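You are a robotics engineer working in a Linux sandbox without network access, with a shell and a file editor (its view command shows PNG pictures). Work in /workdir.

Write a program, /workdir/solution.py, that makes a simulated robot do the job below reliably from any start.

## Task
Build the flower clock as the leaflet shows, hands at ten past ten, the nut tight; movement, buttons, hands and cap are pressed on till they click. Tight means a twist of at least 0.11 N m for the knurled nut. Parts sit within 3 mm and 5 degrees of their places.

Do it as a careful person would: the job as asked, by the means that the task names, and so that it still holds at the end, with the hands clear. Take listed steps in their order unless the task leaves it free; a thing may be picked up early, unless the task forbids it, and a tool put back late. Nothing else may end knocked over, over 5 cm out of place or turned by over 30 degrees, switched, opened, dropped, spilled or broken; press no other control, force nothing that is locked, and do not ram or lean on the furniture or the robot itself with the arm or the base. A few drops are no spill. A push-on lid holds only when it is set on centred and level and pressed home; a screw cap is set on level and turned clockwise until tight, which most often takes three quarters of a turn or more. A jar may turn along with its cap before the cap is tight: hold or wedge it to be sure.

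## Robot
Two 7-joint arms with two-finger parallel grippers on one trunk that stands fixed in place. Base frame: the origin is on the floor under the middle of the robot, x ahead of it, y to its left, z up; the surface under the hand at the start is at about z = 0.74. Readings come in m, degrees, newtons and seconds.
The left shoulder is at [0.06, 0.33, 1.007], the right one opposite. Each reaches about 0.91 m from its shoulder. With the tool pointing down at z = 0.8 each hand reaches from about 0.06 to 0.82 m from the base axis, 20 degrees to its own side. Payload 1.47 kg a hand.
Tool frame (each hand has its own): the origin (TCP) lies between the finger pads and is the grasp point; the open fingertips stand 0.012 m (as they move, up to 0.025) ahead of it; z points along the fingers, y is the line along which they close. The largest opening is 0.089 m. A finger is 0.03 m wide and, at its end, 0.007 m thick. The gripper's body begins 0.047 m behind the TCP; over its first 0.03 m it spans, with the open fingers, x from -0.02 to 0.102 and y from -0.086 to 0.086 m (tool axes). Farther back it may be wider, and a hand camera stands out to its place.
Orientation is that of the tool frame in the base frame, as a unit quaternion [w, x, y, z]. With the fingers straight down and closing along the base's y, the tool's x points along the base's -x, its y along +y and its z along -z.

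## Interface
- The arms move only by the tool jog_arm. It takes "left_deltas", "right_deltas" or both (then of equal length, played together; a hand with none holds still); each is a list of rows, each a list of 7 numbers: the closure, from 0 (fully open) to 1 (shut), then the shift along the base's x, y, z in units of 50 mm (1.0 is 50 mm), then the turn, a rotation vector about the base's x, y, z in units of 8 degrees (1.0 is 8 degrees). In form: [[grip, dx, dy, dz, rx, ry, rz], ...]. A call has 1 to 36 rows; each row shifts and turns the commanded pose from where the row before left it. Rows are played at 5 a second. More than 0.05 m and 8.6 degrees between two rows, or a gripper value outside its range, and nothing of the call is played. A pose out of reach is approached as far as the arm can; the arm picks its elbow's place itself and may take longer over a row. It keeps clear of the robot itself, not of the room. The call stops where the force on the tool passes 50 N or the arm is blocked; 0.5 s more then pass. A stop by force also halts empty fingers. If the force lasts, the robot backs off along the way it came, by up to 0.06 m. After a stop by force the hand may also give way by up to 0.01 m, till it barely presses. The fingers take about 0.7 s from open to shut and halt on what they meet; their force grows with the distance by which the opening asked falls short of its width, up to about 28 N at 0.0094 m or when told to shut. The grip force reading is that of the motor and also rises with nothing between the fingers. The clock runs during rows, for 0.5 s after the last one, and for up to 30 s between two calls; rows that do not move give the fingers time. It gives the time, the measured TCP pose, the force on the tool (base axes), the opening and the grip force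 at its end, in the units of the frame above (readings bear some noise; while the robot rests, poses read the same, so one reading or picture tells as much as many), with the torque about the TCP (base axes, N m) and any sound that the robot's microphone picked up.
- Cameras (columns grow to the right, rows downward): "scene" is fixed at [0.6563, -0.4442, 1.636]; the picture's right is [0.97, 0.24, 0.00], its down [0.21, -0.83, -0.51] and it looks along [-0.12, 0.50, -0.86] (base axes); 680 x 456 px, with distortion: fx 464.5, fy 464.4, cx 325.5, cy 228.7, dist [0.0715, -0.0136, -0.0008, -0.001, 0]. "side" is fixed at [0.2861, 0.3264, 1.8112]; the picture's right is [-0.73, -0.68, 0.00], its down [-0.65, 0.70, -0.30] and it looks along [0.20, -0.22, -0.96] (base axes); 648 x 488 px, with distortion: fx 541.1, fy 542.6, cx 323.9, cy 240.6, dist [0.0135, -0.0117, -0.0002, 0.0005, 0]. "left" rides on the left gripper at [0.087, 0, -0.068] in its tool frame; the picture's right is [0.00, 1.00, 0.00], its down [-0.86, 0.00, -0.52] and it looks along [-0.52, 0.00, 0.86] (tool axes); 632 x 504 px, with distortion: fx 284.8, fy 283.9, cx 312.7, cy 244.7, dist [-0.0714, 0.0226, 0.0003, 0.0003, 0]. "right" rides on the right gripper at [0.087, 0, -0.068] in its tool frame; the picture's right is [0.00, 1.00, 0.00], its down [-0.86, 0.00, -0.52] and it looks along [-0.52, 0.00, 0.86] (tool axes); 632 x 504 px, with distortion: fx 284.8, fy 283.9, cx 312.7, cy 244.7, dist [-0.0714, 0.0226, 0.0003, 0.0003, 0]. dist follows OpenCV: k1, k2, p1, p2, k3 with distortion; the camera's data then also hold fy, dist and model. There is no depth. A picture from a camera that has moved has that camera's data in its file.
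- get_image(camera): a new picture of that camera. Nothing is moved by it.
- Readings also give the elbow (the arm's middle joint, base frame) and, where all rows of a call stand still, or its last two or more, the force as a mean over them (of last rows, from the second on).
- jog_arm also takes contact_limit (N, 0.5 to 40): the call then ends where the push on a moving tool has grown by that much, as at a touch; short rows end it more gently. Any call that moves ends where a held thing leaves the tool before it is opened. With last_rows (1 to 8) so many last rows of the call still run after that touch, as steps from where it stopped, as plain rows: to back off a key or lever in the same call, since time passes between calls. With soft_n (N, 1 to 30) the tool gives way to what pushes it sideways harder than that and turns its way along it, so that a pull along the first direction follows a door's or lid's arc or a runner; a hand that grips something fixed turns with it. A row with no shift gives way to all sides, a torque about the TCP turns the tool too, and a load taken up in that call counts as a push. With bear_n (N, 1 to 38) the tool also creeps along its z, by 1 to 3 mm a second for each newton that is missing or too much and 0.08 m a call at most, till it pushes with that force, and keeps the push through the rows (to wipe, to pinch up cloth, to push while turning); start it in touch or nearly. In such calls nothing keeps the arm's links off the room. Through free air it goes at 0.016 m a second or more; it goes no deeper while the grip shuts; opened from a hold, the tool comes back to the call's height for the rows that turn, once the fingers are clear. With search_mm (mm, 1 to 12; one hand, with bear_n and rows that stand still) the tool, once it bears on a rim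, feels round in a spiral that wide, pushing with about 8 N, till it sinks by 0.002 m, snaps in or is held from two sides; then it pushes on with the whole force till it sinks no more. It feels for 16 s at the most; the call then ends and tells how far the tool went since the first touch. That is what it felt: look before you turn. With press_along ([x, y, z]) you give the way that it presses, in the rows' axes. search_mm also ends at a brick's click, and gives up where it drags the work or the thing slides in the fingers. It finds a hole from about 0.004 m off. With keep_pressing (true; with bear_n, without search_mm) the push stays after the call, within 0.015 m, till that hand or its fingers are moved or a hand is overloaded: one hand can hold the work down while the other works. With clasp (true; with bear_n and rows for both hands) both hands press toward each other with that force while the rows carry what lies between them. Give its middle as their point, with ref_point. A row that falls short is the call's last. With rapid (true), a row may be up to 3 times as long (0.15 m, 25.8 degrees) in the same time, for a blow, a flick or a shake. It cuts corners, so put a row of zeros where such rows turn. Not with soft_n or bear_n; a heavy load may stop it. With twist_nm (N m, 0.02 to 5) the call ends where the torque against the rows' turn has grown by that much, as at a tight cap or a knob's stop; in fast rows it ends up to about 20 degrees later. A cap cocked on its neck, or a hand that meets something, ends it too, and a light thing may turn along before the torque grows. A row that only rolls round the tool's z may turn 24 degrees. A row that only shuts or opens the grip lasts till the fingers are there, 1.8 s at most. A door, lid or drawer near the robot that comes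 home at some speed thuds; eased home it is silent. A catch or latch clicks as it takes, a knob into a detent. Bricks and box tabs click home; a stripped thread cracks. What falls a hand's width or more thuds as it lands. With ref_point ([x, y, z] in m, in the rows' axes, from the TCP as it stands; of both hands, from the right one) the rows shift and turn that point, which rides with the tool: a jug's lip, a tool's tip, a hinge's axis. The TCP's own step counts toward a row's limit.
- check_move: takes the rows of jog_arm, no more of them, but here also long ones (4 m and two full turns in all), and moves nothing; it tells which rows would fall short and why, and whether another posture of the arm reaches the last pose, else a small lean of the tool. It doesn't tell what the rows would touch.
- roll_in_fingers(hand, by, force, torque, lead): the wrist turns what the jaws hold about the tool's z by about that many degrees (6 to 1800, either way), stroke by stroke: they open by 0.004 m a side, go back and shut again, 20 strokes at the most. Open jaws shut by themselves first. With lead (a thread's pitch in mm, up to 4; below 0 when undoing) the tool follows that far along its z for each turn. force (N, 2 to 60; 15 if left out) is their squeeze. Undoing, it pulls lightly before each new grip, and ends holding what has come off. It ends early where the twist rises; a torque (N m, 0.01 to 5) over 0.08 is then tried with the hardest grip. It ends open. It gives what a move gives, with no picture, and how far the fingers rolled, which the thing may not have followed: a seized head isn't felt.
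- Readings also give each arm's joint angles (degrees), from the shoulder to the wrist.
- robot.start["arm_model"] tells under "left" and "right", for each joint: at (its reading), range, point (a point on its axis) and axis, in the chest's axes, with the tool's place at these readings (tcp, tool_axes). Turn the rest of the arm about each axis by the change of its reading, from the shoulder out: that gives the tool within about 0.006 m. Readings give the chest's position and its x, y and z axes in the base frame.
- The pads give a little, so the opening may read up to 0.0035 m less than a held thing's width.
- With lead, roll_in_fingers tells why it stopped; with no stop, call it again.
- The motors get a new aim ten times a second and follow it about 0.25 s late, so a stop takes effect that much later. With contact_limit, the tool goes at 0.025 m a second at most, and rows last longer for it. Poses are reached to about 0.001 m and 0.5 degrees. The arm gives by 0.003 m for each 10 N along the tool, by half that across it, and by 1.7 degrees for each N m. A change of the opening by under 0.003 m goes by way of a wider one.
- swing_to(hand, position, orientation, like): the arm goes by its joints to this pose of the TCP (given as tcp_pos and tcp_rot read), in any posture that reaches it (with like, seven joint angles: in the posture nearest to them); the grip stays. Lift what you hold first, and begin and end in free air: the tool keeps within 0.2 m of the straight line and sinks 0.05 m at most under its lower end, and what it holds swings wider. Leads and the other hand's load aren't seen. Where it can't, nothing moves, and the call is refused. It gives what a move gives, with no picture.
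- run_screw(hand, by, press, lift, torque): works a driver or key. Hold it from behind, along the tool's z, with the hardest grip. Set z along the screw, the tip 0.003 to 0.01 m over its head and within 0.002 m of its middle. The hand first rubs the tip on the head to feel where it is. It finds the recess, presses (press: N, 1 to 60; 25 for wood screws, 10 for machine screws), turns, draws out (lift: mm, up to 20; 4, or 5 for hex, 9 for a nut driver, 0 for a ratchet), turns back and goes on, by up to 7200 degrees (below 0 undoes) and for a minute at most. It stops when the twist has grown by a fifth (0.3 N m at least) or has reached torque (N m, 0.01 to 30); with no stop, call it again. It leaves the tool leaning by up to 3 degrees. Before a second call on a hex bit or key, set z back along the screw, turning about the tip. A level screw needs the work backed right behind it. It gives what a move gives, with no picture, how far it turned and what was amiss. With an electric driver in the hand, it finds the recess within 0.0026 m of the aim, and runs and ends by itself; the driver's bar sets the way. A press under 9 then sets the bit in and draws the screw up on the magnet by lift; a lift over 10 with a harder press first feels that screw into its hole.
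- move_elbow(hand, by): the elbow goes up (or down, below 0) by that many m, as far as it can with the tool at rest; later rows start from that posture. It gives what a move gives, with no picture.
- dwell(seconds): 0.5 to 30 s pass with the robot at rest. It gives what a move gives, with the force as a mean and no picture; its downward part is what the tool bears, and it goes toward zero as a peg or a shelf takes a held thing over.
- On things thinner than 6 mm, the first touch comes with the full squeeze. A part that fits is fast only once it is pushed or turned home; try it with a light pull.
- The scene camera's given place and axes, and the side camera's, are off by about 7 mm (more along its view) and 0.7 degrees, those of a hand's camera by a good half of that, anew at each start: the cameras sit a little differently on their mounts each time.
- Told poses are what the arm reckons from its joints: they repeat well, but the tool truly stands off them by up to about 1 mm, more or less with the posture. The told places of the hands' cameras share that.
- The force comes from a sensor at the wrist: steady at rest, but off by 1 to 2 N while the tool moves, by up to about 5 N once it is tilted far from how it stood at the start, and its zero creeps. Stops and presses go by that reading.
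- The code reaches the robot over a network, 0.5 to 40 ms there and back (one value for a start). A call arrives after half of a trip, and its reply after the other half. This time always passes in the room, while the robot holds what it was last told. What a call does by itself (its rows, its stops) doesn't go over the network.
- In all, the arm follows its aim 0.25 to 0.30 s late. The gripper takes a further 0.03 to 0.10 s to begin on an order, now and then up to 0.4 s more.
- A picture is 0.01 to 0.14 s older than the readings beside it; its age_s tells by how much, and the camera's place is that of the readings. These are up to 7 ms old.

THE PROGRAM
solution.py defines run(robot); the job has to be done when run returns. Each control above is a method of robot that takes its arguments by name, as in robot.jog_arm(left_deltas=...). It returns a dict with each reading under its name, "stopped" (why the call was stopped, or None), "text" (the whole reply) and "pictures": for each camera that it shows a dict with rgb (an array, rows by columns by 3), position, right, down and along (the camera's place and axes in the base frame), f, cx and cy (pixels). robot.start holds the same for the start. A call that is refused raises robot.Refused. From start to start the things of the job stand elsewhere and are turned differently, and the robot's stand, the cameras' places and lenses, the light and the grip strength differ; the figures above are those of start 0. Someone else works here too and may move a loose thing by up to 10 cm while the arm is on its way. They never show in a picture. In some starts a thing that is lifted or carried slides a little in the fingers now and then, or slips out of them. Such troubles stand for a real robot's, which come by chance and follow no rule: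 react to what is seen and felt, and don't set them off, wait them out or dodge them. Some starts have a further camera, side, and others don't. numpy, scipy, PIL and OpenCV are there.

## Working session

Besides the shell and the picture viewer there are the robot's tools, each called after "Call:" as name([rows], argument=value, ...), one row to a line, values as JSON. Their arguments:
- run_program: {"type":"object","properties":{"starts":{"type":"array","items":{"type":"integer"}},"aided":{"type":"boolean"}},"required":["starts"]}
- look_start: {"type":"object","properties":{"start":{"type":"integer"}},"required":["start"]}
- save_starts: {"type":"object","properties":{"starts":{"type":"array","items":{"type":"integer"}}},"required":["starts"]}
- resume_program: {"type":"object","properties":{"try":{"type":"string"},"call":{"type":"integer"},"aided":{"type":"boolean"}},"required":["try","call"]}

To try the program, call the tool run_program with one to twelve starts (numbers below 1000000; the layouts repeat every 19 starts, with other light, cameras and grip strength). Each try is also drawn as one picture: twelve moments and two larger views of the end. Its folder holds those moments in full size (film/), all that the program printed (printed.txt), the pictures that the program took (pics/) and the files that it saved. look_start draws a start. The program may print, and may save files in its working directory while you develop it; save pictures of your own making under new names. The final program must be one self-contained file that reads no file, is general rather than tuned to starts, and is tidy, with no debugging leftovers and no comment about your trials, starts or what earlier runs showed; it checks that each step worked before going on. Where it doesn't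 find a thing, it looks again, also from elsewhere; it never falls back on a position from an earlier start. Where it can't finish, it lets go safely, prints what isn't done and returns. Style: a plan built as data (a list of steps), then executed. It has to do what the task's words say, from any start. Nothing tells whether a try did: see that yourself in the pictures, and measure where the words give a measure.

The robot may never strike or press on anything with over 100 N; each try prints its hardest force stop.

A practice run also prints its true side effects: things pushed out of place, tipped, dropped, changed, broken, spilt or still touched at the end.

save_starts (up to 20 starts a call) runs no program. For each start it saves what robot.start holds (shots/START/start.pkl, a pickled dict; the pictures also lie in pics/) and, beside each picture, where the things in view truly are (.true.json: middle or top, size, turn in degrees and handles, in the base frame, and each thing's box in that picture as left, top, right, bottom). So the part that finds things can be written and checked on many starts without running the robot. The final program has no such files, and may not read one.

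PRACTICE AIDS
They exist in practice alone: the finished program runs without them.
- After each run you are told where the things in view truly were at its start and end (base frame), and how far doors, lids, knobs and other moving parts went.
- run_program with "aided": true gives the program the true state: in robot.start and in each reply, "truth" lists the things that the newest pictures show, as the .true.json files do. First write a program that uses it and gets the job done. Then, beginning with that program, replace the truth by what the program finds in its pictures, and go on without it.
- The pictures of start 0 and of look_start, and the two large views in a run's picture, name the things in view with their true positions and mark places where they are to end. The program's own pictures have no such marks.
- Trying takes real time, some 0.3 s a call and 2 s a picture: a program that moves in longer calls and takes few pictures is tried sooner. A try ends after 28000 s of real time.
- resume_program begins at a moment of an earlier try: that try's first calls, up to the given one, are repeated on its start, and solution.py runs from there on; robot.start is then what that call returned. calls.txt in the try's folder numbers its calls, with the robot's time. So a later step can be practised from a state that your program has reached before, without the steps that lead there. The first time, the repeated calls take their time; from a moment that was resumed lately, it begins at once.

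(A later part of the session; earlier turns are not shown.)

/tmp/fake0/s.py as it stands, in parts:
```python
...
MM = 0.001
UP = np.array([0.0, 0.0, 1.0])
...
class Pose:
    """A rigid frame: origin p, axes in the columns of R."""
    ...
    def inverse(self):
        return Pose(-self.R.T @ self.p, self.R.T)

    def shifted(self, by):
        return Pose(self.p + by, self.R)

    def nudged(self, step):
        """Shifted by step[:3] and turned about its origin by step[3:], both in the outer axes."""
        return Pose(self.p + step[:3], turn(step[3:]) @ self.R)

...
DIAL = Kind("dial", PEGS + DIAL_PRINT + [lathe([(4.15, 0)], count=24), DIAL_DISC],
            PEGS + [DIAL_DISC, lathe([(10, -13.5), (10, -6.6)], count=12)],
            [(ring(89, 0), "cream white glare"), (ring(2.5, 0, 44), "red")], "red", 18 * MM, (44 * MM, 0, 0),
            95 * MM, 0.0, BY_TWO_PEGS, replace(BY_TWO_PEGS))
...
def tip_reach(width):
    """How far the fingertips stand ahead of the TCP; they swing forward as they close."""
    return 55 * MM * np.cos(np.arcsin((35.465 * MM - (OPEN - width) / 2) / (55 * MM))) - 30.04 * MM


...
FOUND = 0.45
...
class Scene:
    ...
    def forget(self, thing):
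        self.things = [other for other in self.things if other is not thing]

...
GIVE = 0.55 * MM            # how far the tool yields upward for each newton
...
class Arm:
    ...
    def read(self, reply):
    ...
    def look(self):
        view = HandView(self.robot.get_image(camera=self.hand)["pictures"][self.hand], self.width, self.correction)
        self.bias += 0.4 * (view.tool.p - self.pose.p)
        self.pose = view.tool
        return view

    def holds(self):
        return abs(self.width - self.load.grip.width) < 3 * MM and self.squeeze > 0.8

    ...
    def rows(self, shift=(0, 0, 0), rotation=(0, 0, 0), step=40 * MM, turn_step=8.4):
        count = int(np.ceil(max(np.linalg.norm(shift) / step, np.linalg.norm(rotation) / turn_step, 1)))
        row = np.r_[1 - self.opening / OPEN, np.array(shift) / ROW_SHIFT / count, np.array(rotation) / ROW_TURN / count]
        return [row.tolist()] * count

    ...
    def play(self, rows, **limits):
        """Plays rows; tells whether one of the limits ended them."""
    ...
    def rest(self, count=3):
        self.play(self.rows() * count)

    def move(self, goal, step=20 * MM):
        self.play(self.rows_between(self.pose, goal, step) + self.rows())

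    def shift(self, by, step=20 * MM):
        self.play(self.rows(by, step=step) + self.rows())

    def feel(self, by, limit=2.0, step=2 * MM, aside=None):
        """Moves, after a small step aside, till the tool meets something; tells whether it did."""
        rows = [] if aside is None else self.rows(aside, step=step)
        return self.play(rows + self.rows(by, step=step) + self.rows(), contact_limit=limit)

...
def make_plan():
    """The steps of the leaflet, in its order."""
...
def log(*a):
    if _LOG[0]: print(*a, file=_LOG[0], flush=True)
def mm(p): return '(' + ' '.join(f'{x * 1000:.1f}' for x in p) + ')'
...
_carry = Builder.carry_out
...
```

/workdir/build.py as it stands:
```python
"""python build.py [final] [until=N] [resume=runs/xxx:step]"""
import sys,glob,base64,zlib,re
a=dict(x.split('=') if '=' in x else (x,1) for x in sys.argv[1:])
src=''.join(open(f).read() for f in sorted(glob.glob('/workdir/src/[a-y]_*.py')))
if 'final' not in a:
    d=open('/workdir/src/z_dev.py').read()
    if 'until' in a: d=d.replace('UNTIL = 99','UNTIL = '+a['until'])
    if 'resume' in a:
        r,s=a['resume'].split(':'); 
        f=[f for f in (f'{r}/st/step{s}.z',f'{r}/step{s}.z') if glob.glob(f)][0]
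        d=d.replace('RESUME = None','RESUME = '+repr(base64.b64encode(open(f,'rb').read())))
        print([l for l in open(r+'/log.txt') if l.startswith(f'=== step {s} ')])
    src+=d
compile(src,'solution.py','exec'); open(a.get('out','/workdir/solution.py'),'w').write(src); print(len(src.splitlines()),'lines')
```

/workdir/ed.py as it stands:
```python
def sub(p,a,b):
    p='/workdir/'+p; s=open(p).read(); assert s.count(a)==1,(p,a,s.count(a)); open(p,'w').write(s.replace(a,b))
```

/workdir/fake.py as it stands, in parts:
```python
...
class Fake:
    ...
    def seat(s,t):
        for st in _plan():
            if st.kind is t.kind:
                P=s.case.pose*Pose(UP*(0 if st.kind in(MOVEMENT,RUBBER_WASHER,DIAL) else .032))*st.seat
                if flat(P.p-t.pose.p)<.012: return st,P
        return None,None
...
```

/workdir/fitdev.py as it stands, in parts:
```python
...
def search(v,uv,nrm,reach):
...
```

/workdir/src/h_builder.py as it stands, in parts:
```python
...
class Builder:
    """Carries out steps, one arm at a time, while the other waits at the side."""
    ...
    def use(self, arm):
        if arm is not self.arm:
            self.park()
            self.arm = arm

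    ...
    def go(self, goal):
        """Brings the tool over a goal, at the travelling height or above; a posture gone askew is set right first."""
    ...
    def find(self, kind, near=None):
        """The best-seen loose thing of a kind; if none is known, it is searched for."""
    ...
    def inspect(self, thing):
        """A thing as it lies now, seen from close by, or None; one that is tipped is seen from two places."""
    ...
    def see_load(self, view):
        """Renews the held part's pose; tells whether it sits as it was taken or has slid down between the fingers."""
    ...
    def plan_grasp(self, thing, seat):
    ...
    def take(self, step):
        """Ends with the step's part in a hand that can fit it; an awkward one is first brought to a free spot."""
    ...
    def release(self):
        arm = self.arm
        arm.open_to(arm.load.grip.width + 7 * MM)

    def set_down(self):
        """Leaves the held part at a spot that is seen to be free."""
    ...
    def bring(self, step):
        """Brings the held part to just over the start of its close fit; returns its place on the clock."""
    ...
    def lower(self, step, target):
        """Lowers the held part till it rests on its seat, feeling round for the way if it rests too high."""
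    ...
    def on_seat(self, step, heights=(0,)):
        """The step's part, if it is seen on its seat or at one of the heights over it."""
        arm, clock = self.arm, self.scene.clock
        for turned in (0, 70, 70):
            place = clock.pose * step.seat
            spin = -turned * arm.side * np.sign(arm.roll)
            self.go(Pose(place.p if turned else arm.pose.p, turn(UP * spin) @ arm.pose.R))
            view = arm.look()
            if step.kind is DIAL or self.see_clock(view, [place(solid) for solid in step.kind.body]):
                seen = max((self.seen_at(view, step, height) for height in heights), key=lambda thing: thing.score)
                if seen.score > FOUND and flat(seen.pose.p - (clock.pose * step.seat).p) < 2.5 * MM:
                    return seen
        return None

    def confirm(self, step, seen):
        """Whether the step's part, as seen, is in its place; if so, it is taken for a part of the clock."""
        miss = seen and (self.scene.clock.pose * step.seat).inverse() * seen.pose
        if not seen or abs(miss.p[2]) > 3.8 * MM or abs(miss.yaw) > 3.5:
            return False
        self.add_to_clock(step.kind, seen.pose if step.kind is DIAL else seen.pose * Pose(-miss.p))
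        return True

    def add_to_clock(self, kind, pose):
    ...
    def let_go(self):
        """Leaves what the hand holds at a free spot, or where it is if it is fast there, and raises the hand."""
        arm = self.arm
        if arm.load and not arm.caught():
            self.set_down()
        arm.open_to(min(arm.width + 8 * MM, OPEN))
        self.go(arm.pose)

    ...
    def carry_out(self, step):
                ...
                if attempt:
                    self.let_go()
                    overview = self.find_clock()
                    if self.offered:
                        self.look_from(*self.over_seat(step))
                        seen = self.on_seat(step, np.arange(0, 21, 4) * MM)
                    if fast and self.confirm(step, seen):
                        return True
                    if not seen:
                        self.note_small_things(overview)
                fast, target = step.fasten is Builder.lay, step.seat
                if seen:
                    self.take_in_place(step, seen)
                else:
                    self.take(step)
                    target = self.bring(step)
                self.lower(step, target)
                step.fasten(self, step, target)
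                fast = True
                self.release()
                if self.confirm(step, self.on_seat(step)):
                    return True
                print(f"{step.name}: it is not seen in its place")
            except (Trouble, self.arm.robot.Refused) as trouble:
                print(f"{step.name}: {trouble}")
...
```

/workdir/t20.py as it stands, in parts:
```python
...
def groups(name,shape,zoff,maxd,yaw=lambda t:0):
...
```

```bash
cd /workdir; sed -n '/=== step 16 /,$p' /tmp/fake6/log.txt | grep -v -E 'get_image|travel' | cut -c1-150 | sed -n '8,34p'
```

```text
593 870s r take.grasp.close_on 1r d(0.0 0.0 0.0) a0  -> (653.5 -289.5 780.6) F[0, 0, 0.0] Tz0 w23.3 g25 q0,40  
   see_load 0.1s: True d(1.2 -0.0 -1.1) t0.1 y-0.0 world (655.9 106.4 820.0) y15.0 t0.1 [0.4, 0.99, 0.99, 0.0]
   see_clock 0.1s: True (592.5 69.9 781.6) y0.1 t0.4 [sup 0.91 n714 b-0.57]
   gap 0.0s: 38.2 off (1.1 0.4 38.2)
596 876s r bring.feel 9r d(-1.1 -0.4 -32.0) a0 {'contact_limit': 2.0} -> (654.0 105.8 816.6) F[0, 0, 0.0] Tz0 w23.3 g25 q0,58  
   see_load 0.1s: True d(1.2 -0.0 -1.1) t0.1 y-0.0 world (654.7 106.1 788.0) y15.0 t0.1 [0.4, 1.0, 0.99, 0.0]
   see_clock 0.1s: True (592.2 69.9 781.2) y0.1 t0.3 [sup 0.82 n747 b-0.63]
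   gap 0.0s: 6.7 off (0.2 0.0 6.7)
598 877s r lower.settles.feel 8r d(-0.2 -0.0 -11.7) a0 {'contact_limit': 4} -> (653.8 105.8 816.3) F[0, 0, 0.4] Tz0 w23.3 g25 q0,58 contact 
   gap 0.0s: 6.4 off (0.0 -0.0 6.4)
599 878s r lower.wiggle.shift 2r d(-0.3 -0.2 -1.6) a0  -> (653.8 105.8 816.3) F[0, 0, 3.4] Tz0 w23.3 g25 q0,58  
600 885s r lower.wiggle 32r d(-0.0 0.0 0.0) a0 {'contact_limit': 5} -> (653.5 105.6 814.5) F[0, 0, 0.0] Tz0 w23.3 g25 q0,58  
   gap 0.0s: 4.5 off (-0.3 -0.2 4.5)
601 886s r lower.settles.feel 6r d(0.0 0.0 -9.5) a0 {'contact_limit': 4} -> (653.5 105.6 812.6) F[0, 0, 0.4] Tz0 w23.3 g25 q0,58 contact ['snap']
602 887s r release.open_to 1r d(0.0 0.0 0.0) a0  -> (653.5 105.6 812.4) F[0, 0, 0.0] Tz0 w30.8 g0.2 q0,58  
   see_clock 0.1s: True (592.4 69.9 781.5) y0.1 t0.3 [sup 0.83 n750 b-0.61]
   seen_at 0.0s: blue button (655.7 105.6 785.5) y0.1 t0.3 s0.98 miss (1.1 -0.4 3.9) y0.0 t0.0 [sup 0.98 n87 b-0.14]
605 889s r let_go.open_to 1r d(0.0 0.0 0.0) a0  -> (653.5 105.6 845.9) F[0, 0, 0.0] Tz0 w38.8 g0.2 q0,58  
   see_clock 0.1s: True (589.2 70.6 783.5) y0.1 t0.1 [sup 0.88 n731 b-0.38]
   see_clock 0.1s: True (592.3 70.0 781.2) y0.1 t0.2 [sup 0.84 n793 b-0.67]
   seen_at 0.0s: blue button (655.5 106.9 785.4) y0.1 t0.2 s0.95 miss (0.9 0.8 4.0) y-0.0 t0.0 [sup 0.95 n86 b-0.13]
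   seen_at 0.0s: blue button (655.6 107.0 785.8) y0.1 t0.2 s0.98 miss (1.0 0.8 4.4) y0.0 t0.0 [sup 0.98 n86 b-0.09]
   seen_at 0.0s: blue button (655.7 107.0 786.3) y0.1 t0.2 s0.98 miss (1.1 0.9 4.9) y0.0 t0.0 [sup 0.98 n87 b-0.05]
   seen_at 0.0s: blue button (654.6 106.2 791.4) y0.1 t0.2 s0.24 miss (0.1 0.1 10.0) y0.0 t0.0 [sup 0.32 n90 b-0.14]
   seen_at 0.0s: blue button (655.0 106.5 793.8) y0.1 t0.2 s0.24 miss (0.5 0.4 12.4) y-0.0 t0.0 [sup 0.32 n94 b-0.10]
   seen_at 0.0s: blue button (655.2 106.7 797.4) y0.1 t0.2 s0.17 miss (0.7 0.6 16.0) y-0.0 t0.0 [sup 0.25 n97 b0.28]
614 902s r take_in_place.grasp.move 2r d(0.0 -0.0 -15.1) a0  -> (656.3 105.3 830.9) F[0, 0, 0.0] Tz0 w35.8 g0.2 q0,-44  
```

```bash
cd /workdir; python - <<'E'
import glob,re,numpy as np
R=[]
for f in glob.glob('runs/019_*/log.txt'):
    L=open(f).read().split('\n')
    for i,l in enumerate(L):
        if l.startswith('===') and 'seen_at' in L[i-1]:
            m=re.search(r': (.*?) \(.* s(\S+) miss \((\S+) (\S+) (\S+)\) y(\S+)',L[i-1]); R.append((m[1],*map(float,m.groups()[1:])))
for k in ('movement','rubber','dial','brass','nut','button','hand','cap'):
    x=np.array([r[1:] for r in R if k in r[0]]); print(k,len(x),'min',x.min(0),'max',x.max(0))
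E
python - <<'E'
import sys; sys.path.insert(0,'/workdir')
from ed import sub
H='src/h_builder.py'
sub(H,'''        if not seen or abs(miss.p[2]) > 3.8 * MM or abs(miss.yaw) > 3.5:
            return False
        self.add_to_clock(step.kind, seen.pose if step.kind is DIAL else seen.pose * Pose(-miss.p))
        return True
''','''        if not seen:
            return False
        low = abs(miss.p[2]) < 3.5 * MM or step.fasten is not Builder.lay
        if low and step.kind is not DIAL:
            seen.pose = seen.pose * Pose(-miss.p)
        if low and abs(miss.yaw) < 3.5:
            self.add_to_clock(step.kind, seen.pose)
        return low and abs(miss.yaw) < 3.5
''')
E
```

```text
movement 4 min [ 0.71 -1.   -0.1  -0.   -0.1 ] max [ 0.8 -0.2 -0.   0.9  0.1]
rubber 4 min [ 1.  -0.  -0.5  0.6 -0. ] max [ 1.  -0.   0.6  1.2 -0. ]
dial 4 min [ 0.98 -0.2   0.    0.2  -0.2 ] max [1.  0.6 0.3 0.6 0.3]
brass 3 min [ 0.95 -0.2  -0.1  -0.    0.  ] max [1.  0.2 0.1 1.1 0. ]
nut 4 min [ 0.84 -0.1  -0.4  -1.1   0.  ] max [0.96 0.9  0.5  0.3  0.3 ]
button 30 min [ 0.51 -0.8  -0.8  -1.6  -0.  ] max [ 0.87  0.8   0.3   0.9  -0.  ]
hand 3 min [ 0.52  0.3  -0.4  -0.9  -0.5 ] max [0.84 0.9  0.3  0.3  0.3 ]Traceback (most recent call last):
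  File "<stdin>", line 9, in <module>
    return umr_minimum(a, axis, None, out, keepdims, initial, where)
ValueError: zero-size array to reduction operation minimum which has no identity
```

```bash
cd /workdir; python - <<'E'
from ed import sub
sub('src/h_builder.py','''                if seen.score > FOUND and flat''','''                if seen.score > 0.75 * FOUND and flat''')
sub('build.py','''    src+=d
''','''    src+=d
    if 'exp' in a: src+=open(a['exp']).read()
''')
E
mkdir -p x; cat > x/x1.py <<'E'

def tr(tap, *names):
    return [(t['name'][:12], t['centre'], t['yaw'], t['tilt']) for t in getattr(tap, 'truth', []) if any(n in t['name'] for n in names)]
def _exp(s, step):
    tap = s.left.robot; P = make_plan()
    for st in (P[3], P[1]):
        try:
            s.take(st); s.set_down()
        except Trouble as e: print('first', e)
        for press, sq in [(0, 2.5), (3, 2.5), (0, 5), (3, 5), (6, 9)]:
            try:
                thing = s.find(st.kind); planner, g = s.plan_grasp(thing, st.seat); s.use(g.arm); arm = s.arm
                arm.opening = g.load.grip.width + 2 * g.play
                s.go(g.tool); thing = s.inspect(thing)
                if not thing: print('lost'); continue
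                g = s.plan_grasp(thing, st.seat)[1]
                if g.arm is not arm: print('other arm'); continue
                s.go(g.tool); arm.move(g.tool.shifted(UP * 14 * MM)); arm.feel(-UP * 19 * MM)
                if press: arm.shift(arm.downward * GIVE * press)
                arm.opening = g.load.grip.width - sq * MM; arm.play(arm.rows() * 2); w0, g0, f0 = arm.width, arm.squeeze, arm.push
                s.go(arm.pose); arm.load = g.load; ok = arm.holds(); v = arm.look(); s.see_load(v)
                print(st.name[:5], press, sq, f'w{w0*1000:.1f} g{g0} F{f0} lifted w{arm.width*1000:.1f} g{arm.squeeze}', ok, mm(arm.load.pose.p - arm.load.as_taken.p), [t[1][2:] + [t[3]] for t in tr(tap, st.name)], 'tips %.4f' % (arm.pose.p[2] - tip_reach(arm.width)))
                if ok: s.scene.forget(thing); s.set_down()
                else: arm.load = None; s.let_go()
            except Trouble as e: print(st.name[:5], press, sq, e)
    _carry(s, P[0])
    for st, a in ((P[17], 10), (P[18], -10)):
        st = replace(st, seat=st.seat.shifted(UP * 32 * MM))
        try:
            s.take(st); t = s.bring(st); s.lower(st, t); s.press(st, t); arm = s.arm
            arm.look(); print(st.name, arm.sounds, tr(tap, st.name, 'case'))
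            held = arm.pose * arm.load.pose
            arm.move(held.nudged(np.r_[0, 0, 0, 0, 0, a]) * arm.load.pose.inverse()); arm.rest(); tw = arm.twist - arm.free_twist
            s.release(); s.go(arm.pose); arm.look(); print(' twisted', round(tw, 2), arm.sounds, tr(tap, st.name, 'case'))
        except Trouble as e: print(st.name, e); s.let_go()
    return False
Builder.carry_out = _exp
E
python build.py exp=x/x1.py
```

```text
1912 lines
```

Call:
run_program(starts=[0,1,4,7], aided=true)

```text
start 0: the program ran to its end; ended at 302 s after 201 calls; force stops 0; side effects: clock hour2 on the floor; picture: runs/020_start0/film.png
truly, at the start (base frame, m): rubber washer middle [0.432, 0.265, 0.758], turned -90.0 degrees; brass washer middle [0.492, 0.265, 0.758], turned -90.0 degrees; clock dial middle [0.552, 0.42, 0.774], turned -55.0 degrees; clock movement middle [0.658, -0.259, 0.774], turned -93.0 degrees; knurled nut middle [0.552, 0.265, 0.753], turned -90.0 degrees; purple flower button middle [0.674, -0.039, 0.754], turned -77.0 degrees; yellow flower button middle [0.667, -0.097, 0.754], turned 104.0 degrees; pink flower button middle [0.394, 0.033, 0.754], turned -69.0 degrees; blue flower button middle [0.567, -0.044, 0.754], turned -13.0 degrees; purple flower button middle [0.46, -0.256, 0.754], turned 133.0 degrees; yellow flower button middle [0.531, -0.297, 0.754], turned 160.0 degrees; pink flower button middle [0.401, -0.023, 0.754], turned 151.0 degrees; blue flower button middle [0.623, -0.069, 0.754], turned -20.0 degrees; purple flower button middle [0.401, -0.199, 0.754], turned -38.0 degrees; yellow flower button middle [0.485, -0.186, 0.754], turned 83.0 degrees; pink flower button middle [0.576, -0.222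, 0.754], turned -10.0 degrees
truly, at the end (base frame, m): rubber washer middle [0.474, -0.005, 0.75], turned -91.0 degrees; brass washer middle [0.479, 0.268, 0.758], turned -90.0 degrees; clock dial middle [0.539, 0.424, 0.774], turned -53.0 degrees; clock movement middle [0.537, 0.124, 0.782], turned -80.0 degrees; knurled nut middle [0.539, 0.27, 0.753], turned -89.0 degrees; purple flower button middle [0.667, -0.033, 0.754], turned -77.0 degrees; yellow flower button middle [0.66, -0.091, 0.754], turned 105.0 degrees; pink flower button middle [0.243, 0.034, 0.005], turned -138.0 degrees; blue flower button middle [0.559, -0.039, 0.754], turned -12.0 degrees; purple flower button middle [0.448, -0.252, 0.754], turned 133.0 degrees; yellow flower button middle [0.529, -0.293, 0.754], turned 161.0 degrees; pink flower button middle [0.39, -0.022, 0.754], turned 152.0 degrees; blue flower button middle [0.616, -0.063, 0.754], turned -19.0 degrees; purple flower button middle [0.395, -0.198, 0.754], turned -38.0 degrees; yellow flower button middle [0.483, -0.183, 0.754], turned 77.0 degrees; pink flower button middle [0.571, -0.217, 0.754], turned -9.0 degrees
first the fingers did not close on the part
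brass 0 2.5 stopped in row 4 (left hand): the held thing left the tool; the commanded pose is now the measured one
brass 3 2.5 stopped in row 4 (left hand): the held thing left the tool; the commanded pose is now the measured one
brass 0 5 stopped in row 4 (left hand): the held thing left the tool; the commanded pose is now the measured one
brass 3 5 w17.2 g1.4 F8.0 lifted w16.4 g0.2 False (0.0 0.0 0.0) [[0.758, 0]] tips 0.8136
brass 6 9 w12.8 g1.0 F10.7 lifted w12.8 g0.1 False (0.0 0.0 0.0) [[0.758, 0]] tips 0.8120
rubbe 0 2.5 w23.9 g0.0 F4.1 lifted w23.5 g0.1 False (0.0 0.0 0.0) [[0.75, 0]] tips 0.8152
rubbe 3 2.5 w24.8 g2.4 F6.2 lifted w23.9 g0.0 False (0.0 0.0 0.0) [[0.75, 0]] tips 0.8138
rubbe 0 5 w20.8 g0.0 F4.5 lifted w20.8 g0.0 False (0.0 0.0 0.0) [[0.75, 0]] tips 0.8152
rubbe 3 5 w21.2 g1.8 F7.9 lifted w20.8 g0.0 False (0.0 0.0 0.0) [[0.75, 0]] tips 0.8131
rubbe 6 9 w17.2 g0.1 F10.2 lifted w16.8 g0.0 False (0.0 0.0 0.0) [[0.75, 0]] tips 0.8175
hour hand ['snap'] []
 twisted -0.02 ['snap'] []
minute hand the clock is not where it was
Not done: movement, rubber washer, dial, brass washer, nut, purple button at 12, yellow button at 1, pink button at 2, blue button at 3, purple button at 4, yellow button at 5, pink button at 6, blue button at 7, purple button at 8, yellow button at 9, pink button at 10, blue button at 11, hour hand, minute hand, cap
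sim 302s real 676s cpu 29s calls 201 pics 42

start 1: the program ran to its end; ended at 385 s after 239 calls; force stops 0; side effects: none; picture: runs/020_start1/film.png
truly, at the start (base frame, m): rubber washer middle [0.482, 0.165, 0.758], turned -90.0 degrees; brass washer middle [0.542, 0.165, 0.758], turned -90.0 degrees; clock dial middle [0.602, 0.32, 0.774], turned -55.0 degrees; clock movement middle [0.524, -0.182, 0.774], turned -62.0 degrees; knurled nut middle [0.602, 0.165, 0.753], turned -90.0 degrees; purple flower button middle [0.611, -0.122, 0.754], turned 149.0 degrees; yellow flower button middle [0.596, -0.358, 0.754], turned -14.0 degrees; pink flower button middle [0.557, -0.407, 0.751], turned 175.0 degrees; blue flower button middle [0.462, -0.048, 0.754], turned -156.0 degrees; purple flower button middle [0.412, -0.148, 0.745], turned 36.0 degrees; yellow flower button middle [0.41, -0.301, 0.745], turned 73.0 degrees; pink flower button middle [0.451, -0.307, 0.754], turned 90.0 degrees; blue flower button middle [0.503, -0.391, 0.754], turned -125.0 degrees; purple flower button middle [0.437, -0.361, 0.751], turned 59.0 degrees; yellow flower button middle [0.548, -0.32, 0.754], turned -159.0 degrees; pink flower button middle [0.53, -0.26, 0.754], turned 110.0 degrees
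truly, at the end (base frame, m): rubber washer middle [0.512, -0.09, 0.75], turned -87.0 degrees; brass washer middle [0.532, 0.169, 0.758], turned -91.0 degrees; clock dial middle [0.593, 0.325, 0.774], turned -54.0 degrees; clock movement middle [0.592, 0.026, 0.782], turned -80.0 degrees; knurled nut middle [0.593, 0.17, 0.753], turned -89.0 degrees; purple flower button middle [0.606, -0.117, 0.754], turned 149.0 degrees; yellow flower button middle [0.595, -0.353, 0.754], turned -14.0 degrees; pink flower button middle [0.556, -0.411, 0.745], turned -179.0 degrees; blue flower button middle [0.453, -0.046, 0.754], turned -156.0 degrees; purple flower button middle [0.412, -0.148, 0.745], turned 36.0 degrees; yellow flower button middle [0.41, -0.301, 0.745], turned 73.0 degrees; pink flower button middle [0.449, -0.304, 0.754], turned 91.0 degrees; blue flower button middle [0.498, -0.389, 0.754], turned -125.0 degrees; purple flower button middle [0.424, -0.361, 0.752], turned 108.0 degrees; yellow flower button middle [0.549, -0.315, 0.754], turned -168.0 degrees; pink flower button middle [0.529, -0.257, 0.754], turned 99.0 degrees
first the fingers did not close on the part
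brass 0 2.5 w19.1 g0.6 F5.3 lifted w19.1 g0.0 False (0.0 0.0 0.0) [[0.758, 0]] tips 0.8135
brass 3 2.5 stopped in row 4 (left hand): the held thing left the tool; the commanded pose is now the measured one
brass 0 5 stopped in row 2 (left hand): the held thing left the tool; the commanded pose is now the measured one
brass 3 5 stopped in row 5 (left hand): the held thing left the tool; the commanded pose is now the measured one
brass 6 9 stopped in row 4 (left hand): the held thing left the tool; the commanded pose is now the measured one
rubbe 0 2.5 w23.7 g0.0 F3.6 lifted w23.7 g0.1 False (0.0 0.0 0.0) [[0.75, 0]] tips 0.8149
rubbe 3 2.5 w22.1 g1.4 F7.2 lifted w23.2 g0.0 False (0.0 0.0 0.0) [[0.75, 0]] tips 0.8124
rubbe 0 5 w21.2 g0.3 F5.4 lifted w20.7 g0.1 False (0.0 0.0 0.0) [[0.75, 0]] tips 0.8138
rubbe 3 5 w18.9 g0.8 F6.9 lifted w21.2 g0.0 False (0.0 0.0 0.0) [[0.75, 0]] tips 0.8127
rubbe 6 9 w17.7 g0.0 F9.1 lifted w17.7 g0.0 False (0.0 0.0 0.0) [[0.75, 0]] tips 0.8165
movement: the movement did not click
hour hand ['snap'] []
 twisted -0.05 ['snap'] []
minute hand the clock is not where it was
Not done: movement, rubber washer, dial, brass washer, nut, purple button at 12, yellow button at 1, pink button at 2, blue button at 3, purple button at 4, yellow button at 5, pink button at 6, blue button at 7, purple button at 8, yellow button at 9, pink button at 10, blue button at 11, hour hand, minute hand, cap
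sim 385s real 867s cpu 38s calls 239 pics 50

start 4: the program ran to its end; ended at 332 s after 219 calls; force stops 0; side effects: none; picture: runs/020_start4/film.png
truly, at the start (base frame, m): rubber washer middle [0.482, 0.215, 0.758], turned -90.0 degrees; brass washer middle [0.542, 0.215, 0.758], turned -90.0 degrees; clock dial middle [0.602, 0.37, 0.774], turned -55.0 degrees; clock movement middle [0.664, -0.085, 0.774], turned 106.0 degrees; knurled nut middle [0.479, 0.146, 0.753], turned 118.0 degrees; purple flower button middle [0.687, -0.293, 0.754], turned -28.0 degrees; yellow flower button middle [0.622, -0.31, 0.754], turned 86.0 degrees; pink flower button middle [0.526, -0.058, 0.754], turned -165.0 degrees; blue flower button middle [0.681, -0.16, 0.754], turned -121.0 degrees; purple flower button middle [0.42, 0.095, 0.745], turned 31.0 degrees; yellow flower button middle [0.409, -0.089, 0.745], turned 172.0 degrees; pink flower button middle [0.475, -0.047, 0.754], turned 70.0 degrees; blue flower button middle [0.426, -0.026, 0.745], turned 117.0 degrees; purple flower button middle [0.451, -0.306, 0.754], turned -97.0 degrees; yellow flower button middle [0.524, -0.269, 0.754], turned -70.0 degrees; pink flower button middle [0.418, 0.152, 0.745], turned -32.0 degrees
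truly, at the end (base frame, m): rubber washer middle [0.576, -0.113, 0.75], turned -95.0 degrees; brass washer middle [0.507, -0.134, 0.75], turned -93.0 degrees; clock dial middle [0.602, 0.37, 0.774], turned -55.0 degrees; clock movement middle [0.597, 0.07, 0.782], turned -80.0 degrees; knurled nut middle [0.479, 0.146, 0.753], turned 118.0 degrees; purple flower button middle [0.687, -0.293, 0.754], turned -28.0 degrees; yellow flower button middle [0.622, -0.31, 0.754], turned 86.0 degrees; pink flower button middle [0.526, -0.058, 0.754], turned -165.0 degrees; blue flower button middle [0.681, -0.16, 0.754], turned -121.0 degrees; purple flower button middle [0.42, 0.095, 0.745], turned 31.0 degrees; yellow flower button middle [0.409, -0.089, 0.745], turned 172.0 degrees; pink flower button middle [0.475, -0.047, 0.754], turned 70.0 degrees; blue flower button middle [0.426, -0.026, 0.745], turned 117.0 degrees; purple flower button middle [0.451, -0.306, 0.754], turned -97.0 degrees; yellow flower button middle [0.524, -0.269, 0.754], turned -70.0 degrees; pink flower button middle [0.418, 0.152, 0.745], turned -32.0 degrees
first the part slipped out of the fingers
brass 0 2.5 w21.6 g6.7 F0.4 lifted w21.6 g6.8 True (0.1 0.1 -3.9) [[0.824, 1]] tips 0.8165
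brass 3 2.5 w17.6 g1.3 F5.9 lifted w19.3 g0.1 False (0.0 0.0 0.0) [[0.75, 0]] tips 0.8127
brass 0 5 w15.7 g0.5 F3.4 lifted w16.8 g0.0 False (0.0 0.0 0.0) [[0.75, 0]] tips 0.8142
brass 3 5 w16.8 g0.4 F5.6 lifted w16.5 g0.0 False (0.0 0.0 0.0) [[0.75, 0]] tips 0.8131
brass 6 9 w12.9 g0.1 F7.3 lifted w12.9 g0.1 False (0.0 0.0 0.0) [[0.75, 0]] tips 0.8118
rubbe 0 2.5 w23.2 g0.1 F4.1 lifted w23.2 g0.1 False (0.0 0.0 0.0) [[0.75, 0]] tips 0.8143
rubbe 3 2.5 stopped in row 3 (left hand): the held thing left the tool; the commanded pose is now the measured one
rubbe 0 5 w20.4 g0.1 F3.8 lifted w20.4 g0.0 False (0.0 0.0 0.0) [[0.75, 0]] tips 0.8143
rubbe 3 5 stopped in row 2 (left hand): the held thing left the tool; the commanded pose is now the measured one
rubbe 6 9 w16.8 g0.6 F7.6 lifted w16.5 g0.0 False (0.0 0.0 0.0) [[0.75, 0]] tips 0.8165
hour hand ['snap'] []
 twisted -0.04 ['snap'] []
minute hand the clock is not where it was
Not done: movement, rubber washer, dial, brass washer, nut, purple button at 12, yellow button at 1, pink button at 2, blue button at 3, purple button at 4, yellow button at 5, pink button at 6, blue button at 7, purple button at 8, yellow button at 9, pink button at 10, blue button at 11, hour hand, minute hand, cap
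sim 332s real 628s cpu 38s calls 219 pics 49

start 7: the program ran to its end; ended at 304 s after 191 calls; force stops 0; side effects: none; picture: runs/020_start7/film.png
truly, at the start (base frame, m): rubber washer middle [0.482, 0.165, 0.758], turned -90.0 degrees; brass washer middle [0.542, 0.165, 0.758], turned -90.0 degrees; clock dial middle [0.602, 0.32, 0.774], turned -55.0 degrees; clock movement middle [0.694, -0.139, 0.774], turned 0.0 degrees; knurled nut middle [0.602, 0.165, 0.753], turned -90.0 degrees; purple flower button middle [0.426, -0.25, 0.745], turned -117.0 degrees; yellow flower button middle [0.414, -0.203, 0.745], turned 71.0 degrees; pink flower button middle [0.416, -0.299, 0.745], turned 127.0 degrees; blue flower button middle [0.544, -0.339, 0.754], turned -45.0 degrees; purple flower button middle [0.47, -0.071, 0.754], turned 9.0 degrees; yellow flower button middle [0.462, -0.012, 0.754], turned 65.0 degrees; pink flower button middle [0.845, -0.23, 0.745], turned -118.0 degrees; blue flower button middle [0.616, -0.196, 0.754], turned -113.0 degrees; purple flower button middle [0.458, 0.121, 0.754], turned -37.0 degrees; yellow flower button middle [0.573, -0.092, 0.754], turned 98.0 degrees; pink flower button middle [0.415, -0.099, 0.745], turned -111.0 degrees
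truly, at the end (base frame, m): rubber washer middle [0.511, -0.136, 0.75], turned -91.0 degrees; brass washer middle [0.535, 0.167, 0.758], turned -88.0 degrees; clock dial middle [0.591, 0.323, 0.774], turned -54.0 degrees; clock movement middle [0.59, 0.025, 0.782], turned -80.0 degrees; knurled nut middle [0.593, 0.168, 0.753], turned -89.0 degrees; purple flower button middle [0.425, -0.25, 0.745], turned -117.0 degrees; yellow flower button middle [0.414, -0.203, 0.745], turned 71.0 degrees; pink flower button middle [0.416, -0.299, 0.745], turned 127.0 degrees; blue flower button middle [0.541, -0.336, 0.754], turned -45.0 degrees; purple flower button middle [0.464, -0.069, 0.754], turned 10.0 degrees; yellow flower button middle [0.455, -0.01, 0.754], turned 65.0 degrees; pink flower button middle [0.845, -0.23, 0.745], turned -118.0 degrees; blue flower button middle [0.611, -0.193, 0.754], turned -112.0 degrees; purple flower button middle [0.45, 0.123, 0.754], turned -37.0 degrees; yellow flower button middle [0.567, -0.089, 0.754], turned 99.0 degrees; pink flower button middle [0.415, -0.099, 0.745], turned -111.0 degrees
first the fingers did not close on the part
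brass 0 2.5 stopped in row 3 (left hand): the held thing left the tool; the commanded pose is now the measured one
brass 3 2.5 stopped in row 4 (left hand): the held thing left the tool; the commanded pose is now the measured one
brass 0 5 stopped in row 2 (left hand): the held thing left the tool; the commanded pose is now the measured one
brass 3 5 w17.2 g1.4 F7.7 lifted w16.9 g0.1 False (0.0 0.0 0.0) [[0.758, 0]] tips 0.8130
brass 6 9 w13.3 g0.1 F9.7 lifted w13.3 g0.2 False (0.0 0.0 0.0) [[0.758, 0]] tips 0.8113
rubbe 0 2.5 w23.9 g1.8 F3.3 lifted w23.7 g0.1 False (0.0 0.0 0.0) [[0.75, 0]] tips 0.8148
rubbe 3 2.5 stopped in row 3 (left hand): the held thing left the tool; the commanded pose is now the measured one
rubbe 0 5 w20.8 g0.0 F4.2 lifted w20.8 g0.1 False (0.0 0.0 0.0) [[0.75, 0]] tips 0.8140
rubbe 3 5 w20.8 g0.4 F6.7 lifted w20.8 g0.1 False (0.0 0.0 0.0) [[0.75, 0]] tips 0.8129
rubbe 6 9 w16.9 g0.2 F8.1 lifted w16.4 g0.1 False (0.0 0.0 0.0) [[0.75, 0]] tips 0.8166
hour hand ['snap'] []
 twisted 0.0 ['snap'] []
minute hand the minute hand cannot be reached
Not done: movement, rubber washer, dial, brass washer, nut, purple button at 12, yellow button at 1, pink button at 2, blue button at 3, purple button at 4, yellow button at 5, pink button at 6, blue button at 7, purple button at 8, yellow button at 9, pink button at 10, blue button at 11, hour hand, minute hand, cap
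sim 304s real 658s cpu 33s calls 191 pics 42
```

```bash
cd /workdir; W=175 X='^ *(purple|yellow|pink|blue|hour|minute|cap|nut|dial|movement) ' ./L 020_start0 'survey:' 22 32
```

```text
1 2s r survey.park.swing.swing swing_to #0 -> (340.0 -470.3 1000.1) F[-0.3,-0.1,0.0] w88.8 g0.2 q-8,-140 
2 6s l survey.park.swing.swing swing_to #0 -> (339.9 469.6 1000.0) F[-0.1,0.1,0.0] w88.8 g0.1 q-8,-141 
3 7s l survey.look_from.travel 5r d(80.1 -89.6 0.0) a19 -> (419.6 380.3 999.9) F[0.0,0.1,0.2] w88.8 g0.0 q-1,-144 
5 9s l survey.look_from.travel 8r d(259.0 -19.5 -0.1) a5 -> (679.0 360.4 1000.5) F[0.0,0.3,0.2] w88.8 g0.1 q1,-144 
7 13s l use.park.swing.swing swing_to #2 -> (340.0 469.7 1000.4) F[-0.3,-0.1,0.1] w88.8 g0.1 q1,-0 
8 15s r survey.look_from.travel 6r d(60.0 170.3 -0.1) a32 -> (399.6 -299.1 999.5) F[-0.1,-0.4,0.0] w88.8 g0.1 q5,-147 
10 17s r survey.look_from.travel 8r d(262.0 19.4 0.2) -> (661.4 -280.1 1000.1) F[-0.3,0.0,0.2] w88.8 g0.0 q5,-144 
12 20s r survey.look_from.travel 9r d(-20.1 280.0 -0.5) a25 -> (641.4 0.7 999.0) F[-0.5,0.0,0.2] w88.8 g0.0 q14,-141 
14 22s r survey.look_from.travel 8r d(-239.8 49.7 0.4) a19 -> (401.5 49.7 999.6) F[-0.3,0.0,0.0] w88.8 g0.1 q26,-143 
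 locate_board: (551.7 115.4 752.8) y-0.6 t0.0 [sup 0.69 n1242 b0.04]
16 26s r calibrate.look_from.travel 6r d(140.4 65.5 -126.3) a15 -> (541.4 115.0 871.8) F[-0.3,0.1,-0.5] w88.8 g0.0 q17,-129 
 calibrate: case (541.6 119.7 750.2) y-0.3 t0.0 s0.88 corr (5.6 -1.2 3.4) [ 0.05 -0.03 -0.33]
18 28s r use.park.swing.travel 2r d(0.0 0.0 37.3) -> (542.0 114.8 910.7) F[-0.2,-0.1,-0.2] w88.8 g0.1 q18,-129 
19 31s r use.park.swing.swing swing_to #7 -> (339.8 -469.8 999.4) F[-0.4,-0.4,-0.2] w88.8 g0.0 q-0,1 
20 36s l calibrate.look_from.travel 21r d(220.3 -49.5 -128.4) a151 -> (560.5 419.7 872.0) F[-0.1,-0.1,-0.1] w88.8 g0.0 q-2,-135 
 calibrate: dial (553.7 419.8 780.1) y34.9 t0.0 s1.00 corr (2.9 -3.5 -4.3) [0.17 0.21 0.48]
 locate_board: (552.4 119.6 749.4) y-0.4 t0.0 [sup 0.64 n1361 b-0.00]
 survey: board (552.4 119.6 749.4) y-0.4 t0.0 leaflet (750.8 34.2 740.3) y-3.4 t0.0 clock (541.6 119.7 750.2) y-0.3 t0.0
 brass washer (494.1 264.6 757.4) y-0.0 t0.0 s1.00
 rubber washer (433.6 264.9 757.4) y-0.0 t0.0 s0.88
 rubber washer (893.7 -267.8 740.3) y0.0 t0.0 s0.57
 plan_grasp: brass washer (494.1 264.6 757.4) y-0.0 t0.0 s1.00: left CARRY (494.1 264.6 782.7) yaw 60 lean 0 in(-0.0 -0.0 25.2) ground True play 0.006
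22 43s l _exp.travel 6r d(-67.5 -154.5 -28.7) a5 -> (492.1 265.4 843.8) F[-0.1,0.0,-0.3] w34.0 g0.1 q6,-111 
 inspect: brass washer (494.1 264.6 757.4) y-0.0 t0.0 s1.00 -> brass washer (494.3 265.2 757.4) y-0.0 t0.0 s0.97
 plan_grasp: brass washer (494.3 265.2 757.4) y-0.0 t0.0 s0.97: left CARRY (494.3 265.2 782.7) yaw 60 lean 0 in(-0.0 0.0 25.2) ground True play 0.006
24 44s l grasp.travel 2r d(0.9 0.4 -2.0) -> (493.4 265.8 841.8) F[-0.1,0.0,-0.1] w34.0 g0.0 q6,-111 
25 46s l _exp.grasp.move 4r d(-0.2 -0.0 -45.2) -> (493.3 265.8 796.2) F[-0.3,0.3,0.0] w34.0 g0.0 q6,-110 
26 48s l _exp.grasp.feel 10r d(-0.1 -0.0 -17.0) cl2.0 -> (493.6 265.6 779.3) F[-0.2,-0.1,0.1] w34.0 g0.1 q6,-110 
27 49s l _exp.grasp.move 2r d(-0.4 0.2 3.3) -> (493.0 266.7 782.8) F[-0.2,0.3,-0.1] w34.0 g0.0 q6,-110 
28 50s l _exp.grasp.close_on 1r d(0.0 0.0 0.0) -> (493.5 266.7 783.6) F[0.7,0.7,2.6] w19.9 g0.1 q6,-110 
 plan_grasp: brass washer (494.3 265.2 757.4) y-0.0 t0.0 s0.97: left CARRY (494.3 265.2 782.7) yaw 90 lean 0 in(-0.0 -0.0 25.2) ground True play 0.006
29 53s l _exp.travel 9r d(-0.3 -0.9 58.3) a30 -> (492.2 265.0 841.0) F[-0.3,-0.1,-0.1] w34.0 g0.1 q5,-81 
 inspect: brass washer (494.3 265.2 757.4) y-0.0 t0.0 s0.97 -> brass washer (494.3 265.4 757.4) y0.0 t0.0 s1.00
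 plan_grasp: brass washer (494.3 265.4 757.4) y0.0 t0.0 s1.00: left CARRY (494.3 265.4 782.7) yaw 90 lean 0 in(-0.0 -0.0 25.2) ground True play 0.006
31 55s l _exp.travel 4r d(0.5 0.7 0.7) -> (493.0 266.5 842.0) F[0.0,0.1,-0.3] w34.0 g0.0 q5,-81 
32 56s l _exp.move 4r d(0.0 -0.6 -45.5) -> (493.0 265.4 795.6) F[-0.2,0.0,0.0] w34.0 g0.0 q5,-80 
33 59s l _exp.feel 11r d(0.0 0.0 -19.0) cl2.0 -> (493.3 265.5 777.0) F[-0.1,0.2,0.1] w34.0 g0.1 q5,-80 
34 60s l _exp 2r d(0.0 0.0 0.0) -> (492.7 265.4 776.9) F[-1.1,0.3,1.0] w31.9 g28.0 q5,-80 
35 61s l _exp.travel 6r d(0.0 0.0 65.0) -> (494.9 264.6 820.6) F[0.1,0.1,1.8] w19.9 g0.0 q5,-81 STOP4 the held thing left the tool; 
 plan_grasp: brass washer (494.3 265.4 757.4) y0.0 t0.0 s1.00: left CARRY (494.3 265.4 782.7) yaw 90 lean 0 in(-0.0 -0.0 25.2) ground True play 0.006
36 63s l _exp.travel 5r d(-1.9 1.3 21.2) a1 -> (492.5 266.4 839.4) F[0.2,0.5,0.1] w34.0 g0.0 q5,-81 thud,thud
 inspect: brass washer (494.3 265.4 757.4) y0.0 t0.0 s1.00 -> brass washer (491.2 266.3 757.4) y0.0 t0.0 s1.00
 plan_grasp: brass washer (491.2 266.3 757.4) y0.0 t0.0 s1.00: left CARRY (491.2 266.3 782.7) yaw 90 lean 0 in(0.0 0.0 25.2) ground True play 0.006
38 65s l _exp.travel 4r d(-2.5 0.4 2.5) a1 -> (489.5 267.0 841.8) F[-0.4,0.1,-0.1] w34.0 g0.0 q5,-81 
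39 66s l _exp.move 4r d(0.5 -0.2 -45.3) -> (489.7 266.4 796.3) F[-0.1,-0.2,0.3] w34.0 g0.1 q5,-81 
40 69s l _exp.feel 11r d(0.0 0.0 -19.0) cl2.0 -> (490.2 266.4 777.5) F[0.3,0.2,0.3] w34.0 g0.4 q5,-80 
41 70s l _exp.shift 2r d(-0.4 0.1 -1.6) -> (490.1 266.5 776.0) F[2.1,0.3,0.6] w34.4 g1.4 q5,-80 
42 71s l _exp 2r d(0.0 0.0 0.0) -> (490.9 266.3 776.4) F[2.5,0.1,0.3] Tz0.04 w31.9 g28.1 q5,-80 
43 72s l _exp.travel 6r d(0.0 0.0 65.6) -> (492.7 265.9 816.0) F[-0.1,-0.3,0.7] w19.1 g0.1 q6,-81 STOP4 the held thing left the tool; 
 plan_grasp: brass washer (491.2 266.3 757.4) y0.0 t0.0 s1.00: left CARRY (491.2 266.3 782.7) yaw 90 lean 0 in(0.0 0.0 25.2) ground True play 0.006
```

View /workdir/runs/020_start0/film.png

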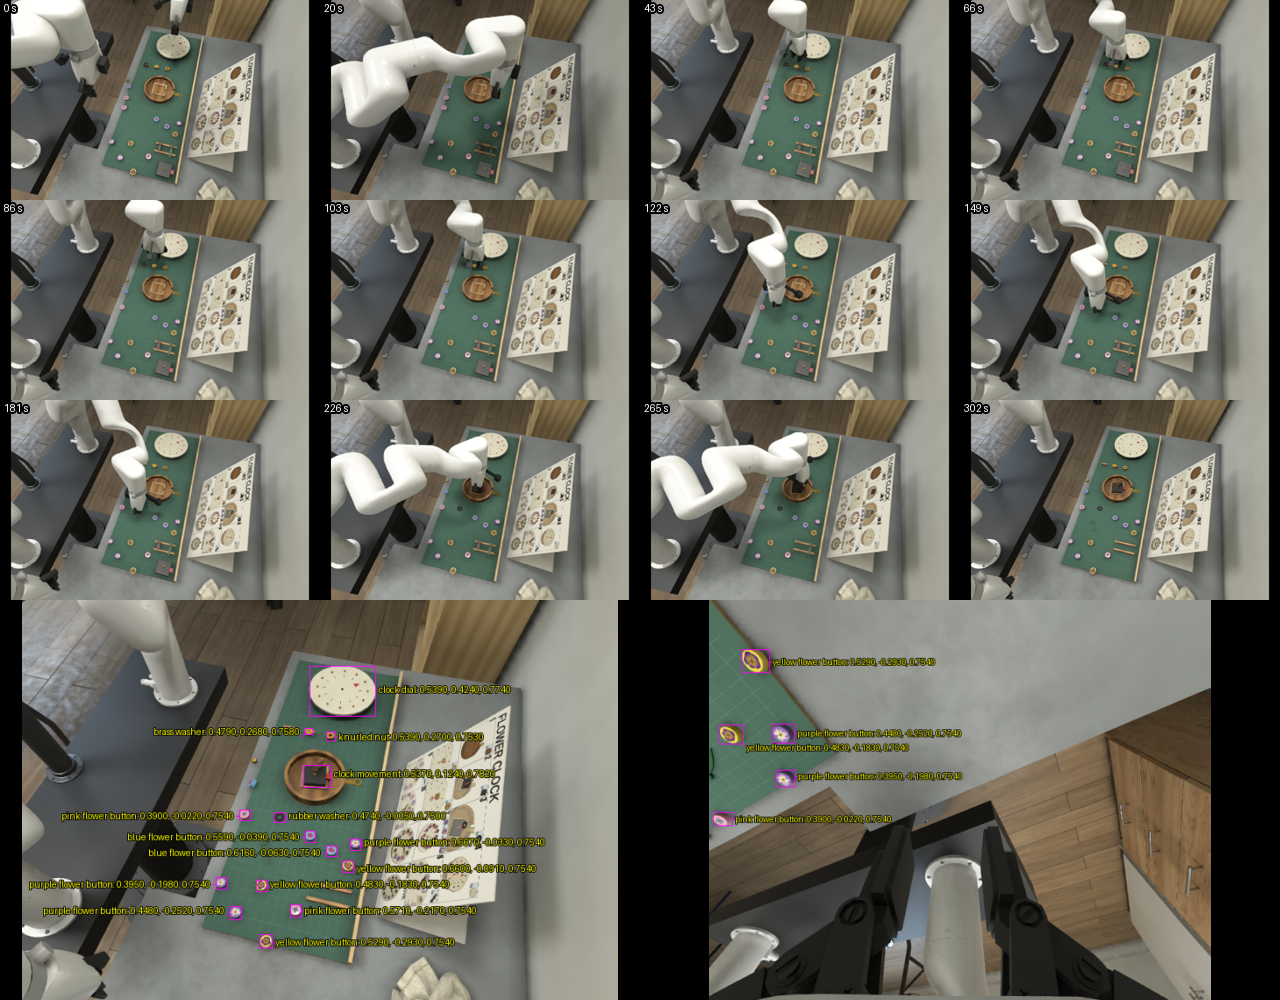

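```bash
cd /workdir; X='see_clock|swing|travel' W=150 ./L 020_start1 'did not click|TROUBLE|press.caught' 16 3; X='see_clock|swing|travel' W=170 ./L 020_start7 'TROUBLE' 4 2;  grep -h -E "minute hand \(|survey" runs/020_start7/log.txt | grep -v get_image | tail -3 | cut -c1-170; for s in 0 1 4 7; do grep -c swing_to runs/020_start$s/log.txt; grep REFUSED runs/020_start$s/log.txt; grep -o ' q-\?[0-9]*,' runs/020_start$s/log.txt | tr -d ' q,' | sort -n | sed -n '1p;$p' | tr '\n' ' '; done
```

```text
 gap: 8.0 off (0.5 -0.2 8.0)
154 228s r _exp.settles.feel 9r d(-0.5 0.2 -13.0) cl3 -> (584.9 24.9 787.7) F[-0.1,0.2,-0.6] w55.9 g28.4 q10,39 STOP6 
 gap: 2.3 off (-0.2 0.3 2.3)
155 230s r _exp.wiggle.shift 2r d(-0.3 -0.2 -1.6) -> (584.9 24.8 786.5) F[-0.3,0.4,-0.4] w55.9 g28.1 q10,39 
156 236s r _exp.wiggle 32r d(-0.0 0.0 0.0) cl5 -> (585.0 25.1 786.4) F[-0.6,0.3,0.3] w55.9 g27.3 q10,39 
 gap: 1.0 off (-0.1 0.5 1.0)
157 238s r _exp.settles.feel 4r d(0.0 0.0 -6.0) cl3 -> (585.0 25.3 786.2) F[-0.4,0.3,0.8] w55.9 g28.2 q10,39 STOP3 
 gap: 0.8 off (-0.1 0.7 0.8)
158 239s r _exp.press.feel 8r d(-2.4 -1.6 -13.0) cl10.0 -> (584.8 24.6 786.1) F[-0.4,0.2,2.0] w55.9 g27.7 q10,39 STOP6 
159 242s r _exp.press.feel 14r d(-4.4 -3.0 -24.0) cl20.0 -> (584.8 24.8 786.1) F[-0.5,0.3,2.7] w55.9 g27.8 q10,39 STOP10 the force on the tool change 
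160 243s r _exp.press.wiggle.shift 2r d(-0.3 -0.2 -1.6) -> (585.0 24.9 785.6) F[-0.8,0.1,4.1] w55.9 g27.5 q10,39 
161 250s r _exp.press.wiggle 32r d(-0.0 0.0 0.0) cl5 -> (584.8 25.0 785.6) F[-0.6,1.1,4.0] w55.9 g27.6 q10,39 
162 253s r _exp.press.feel 19r d(-6.4 -4.3 -35.0) cl30.0 -> (584.4 24.5 785.9) F[-0.2,0.2,2.6] w55.9 g27.5 q10,39 STOP13 the force on the tool change 
163 254s r _exp.press.wiggle.shift 2r d(-0.3 -0.2 -1.6) -> (584.6 24.7 785.7) F[-0.9,0.0,4.6] w55.9 g28.2 q10,39 
164 261s r _exp.press.wiggle 32r d(-0.0 -0.0 0.0) cl5 -> (584.4 24.4 785.2) F[-0.9,-0.2,4.9] w55.9 g27.8 q10,39 
165 264s r _exp.press.feel 19r d(-6.4 -4.3 -35.0) cl30.0 -> (584.4 24.2 785.2) F[-2.0,-0.9,3.3] w55.9 g27.8 q10,39 STOP13 the force on the tool change
166 265s r press.caught.ease.shift 2r d(0.4 0.2 2.0) -> (584.9 24.2 786.6) F[-0.5,0.8,-0.2] w55.9 g27.4 q10,39 
167 266s r _exp.press.caught 4r d(0.0 0.0 3.0) -> (585.3 24.4 789.5) F[-0.1,0.5,-0.8] w55.9 g28.0 q10,39 
168 268s r _exp.caught 4r d(0.0 0.0 3.0) -> (585.3 24.5 792.4) F[0.1,0.4,-0.8] w55.9 g27.4 q10,39 
171 272s r _exp.set_down.move 4r d(0.1 -0.0 -48.2) -> (505.5 -168.5 796.2) F[0.2,0.4,-0.7] w55.9 g28.0 q8,22 
179 292s r _exp.settles.feel 9r d(-0.4 0.7 -12.5) cl3 -> (583.2 21.9 817.9) F[0.7,-0.2,-0.8] w14.0 g27.9 q14,-16 STOP8 ap
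181 293s r _exp.move 3r d(0.2 -0.1 0.0) a10 -> (583.4 21.8 817.9) F[0.5,-0.5,-0.9] w14.0 g27.6 q16,-25 
182 294s r _exp.rest 3r d(0.0 0.0 0.0) -> (583.3 22.0 817.9) F[0.7,-0.5,-0.7] w14.0 g28.0 q16,-25 
183 295s r _exp.release.open_to 1r d(0.0 0.0 0.0) -> (583.5 21.9 818.8) F[0.5,-0.2,0.2] w20.8 g0.1 q16,-25 
 plan_grasp: TROUBLE the minute hand cannot be reached
186 298s r _exp.open_to 1r d(0.0 0.0 0.0) -> (583.0 21.8 841.4) F[0.5,-0.2,0.2] Tz-0.02 w28.9 g0.1 q17,-26 
188 300s r withdraw.open_to 1r d(0.0 0.0 0.0) -> (582.9 21.7 842.6) F[0.4,-0.1,-0.1] Tz-0.02 w36.9 g0.0 q17,-26 
   survey 8.2s: board (602.6 20.4 749.3) y0.1 t0.0 leaflet (813.5 96.9 740.3) y0.1 t0.0 clock (593.0 20.1 749.8) y0.1 t0.0
      minute hand (714.6 -254.5 757.3) y-89.9 t0.0 s0.91
      minute hand (712.1 -295.4 757.4) y80.4 t0.0 s0.60
7
-8 47 7
-11 34 10
-8 48 7
-16 25 
```

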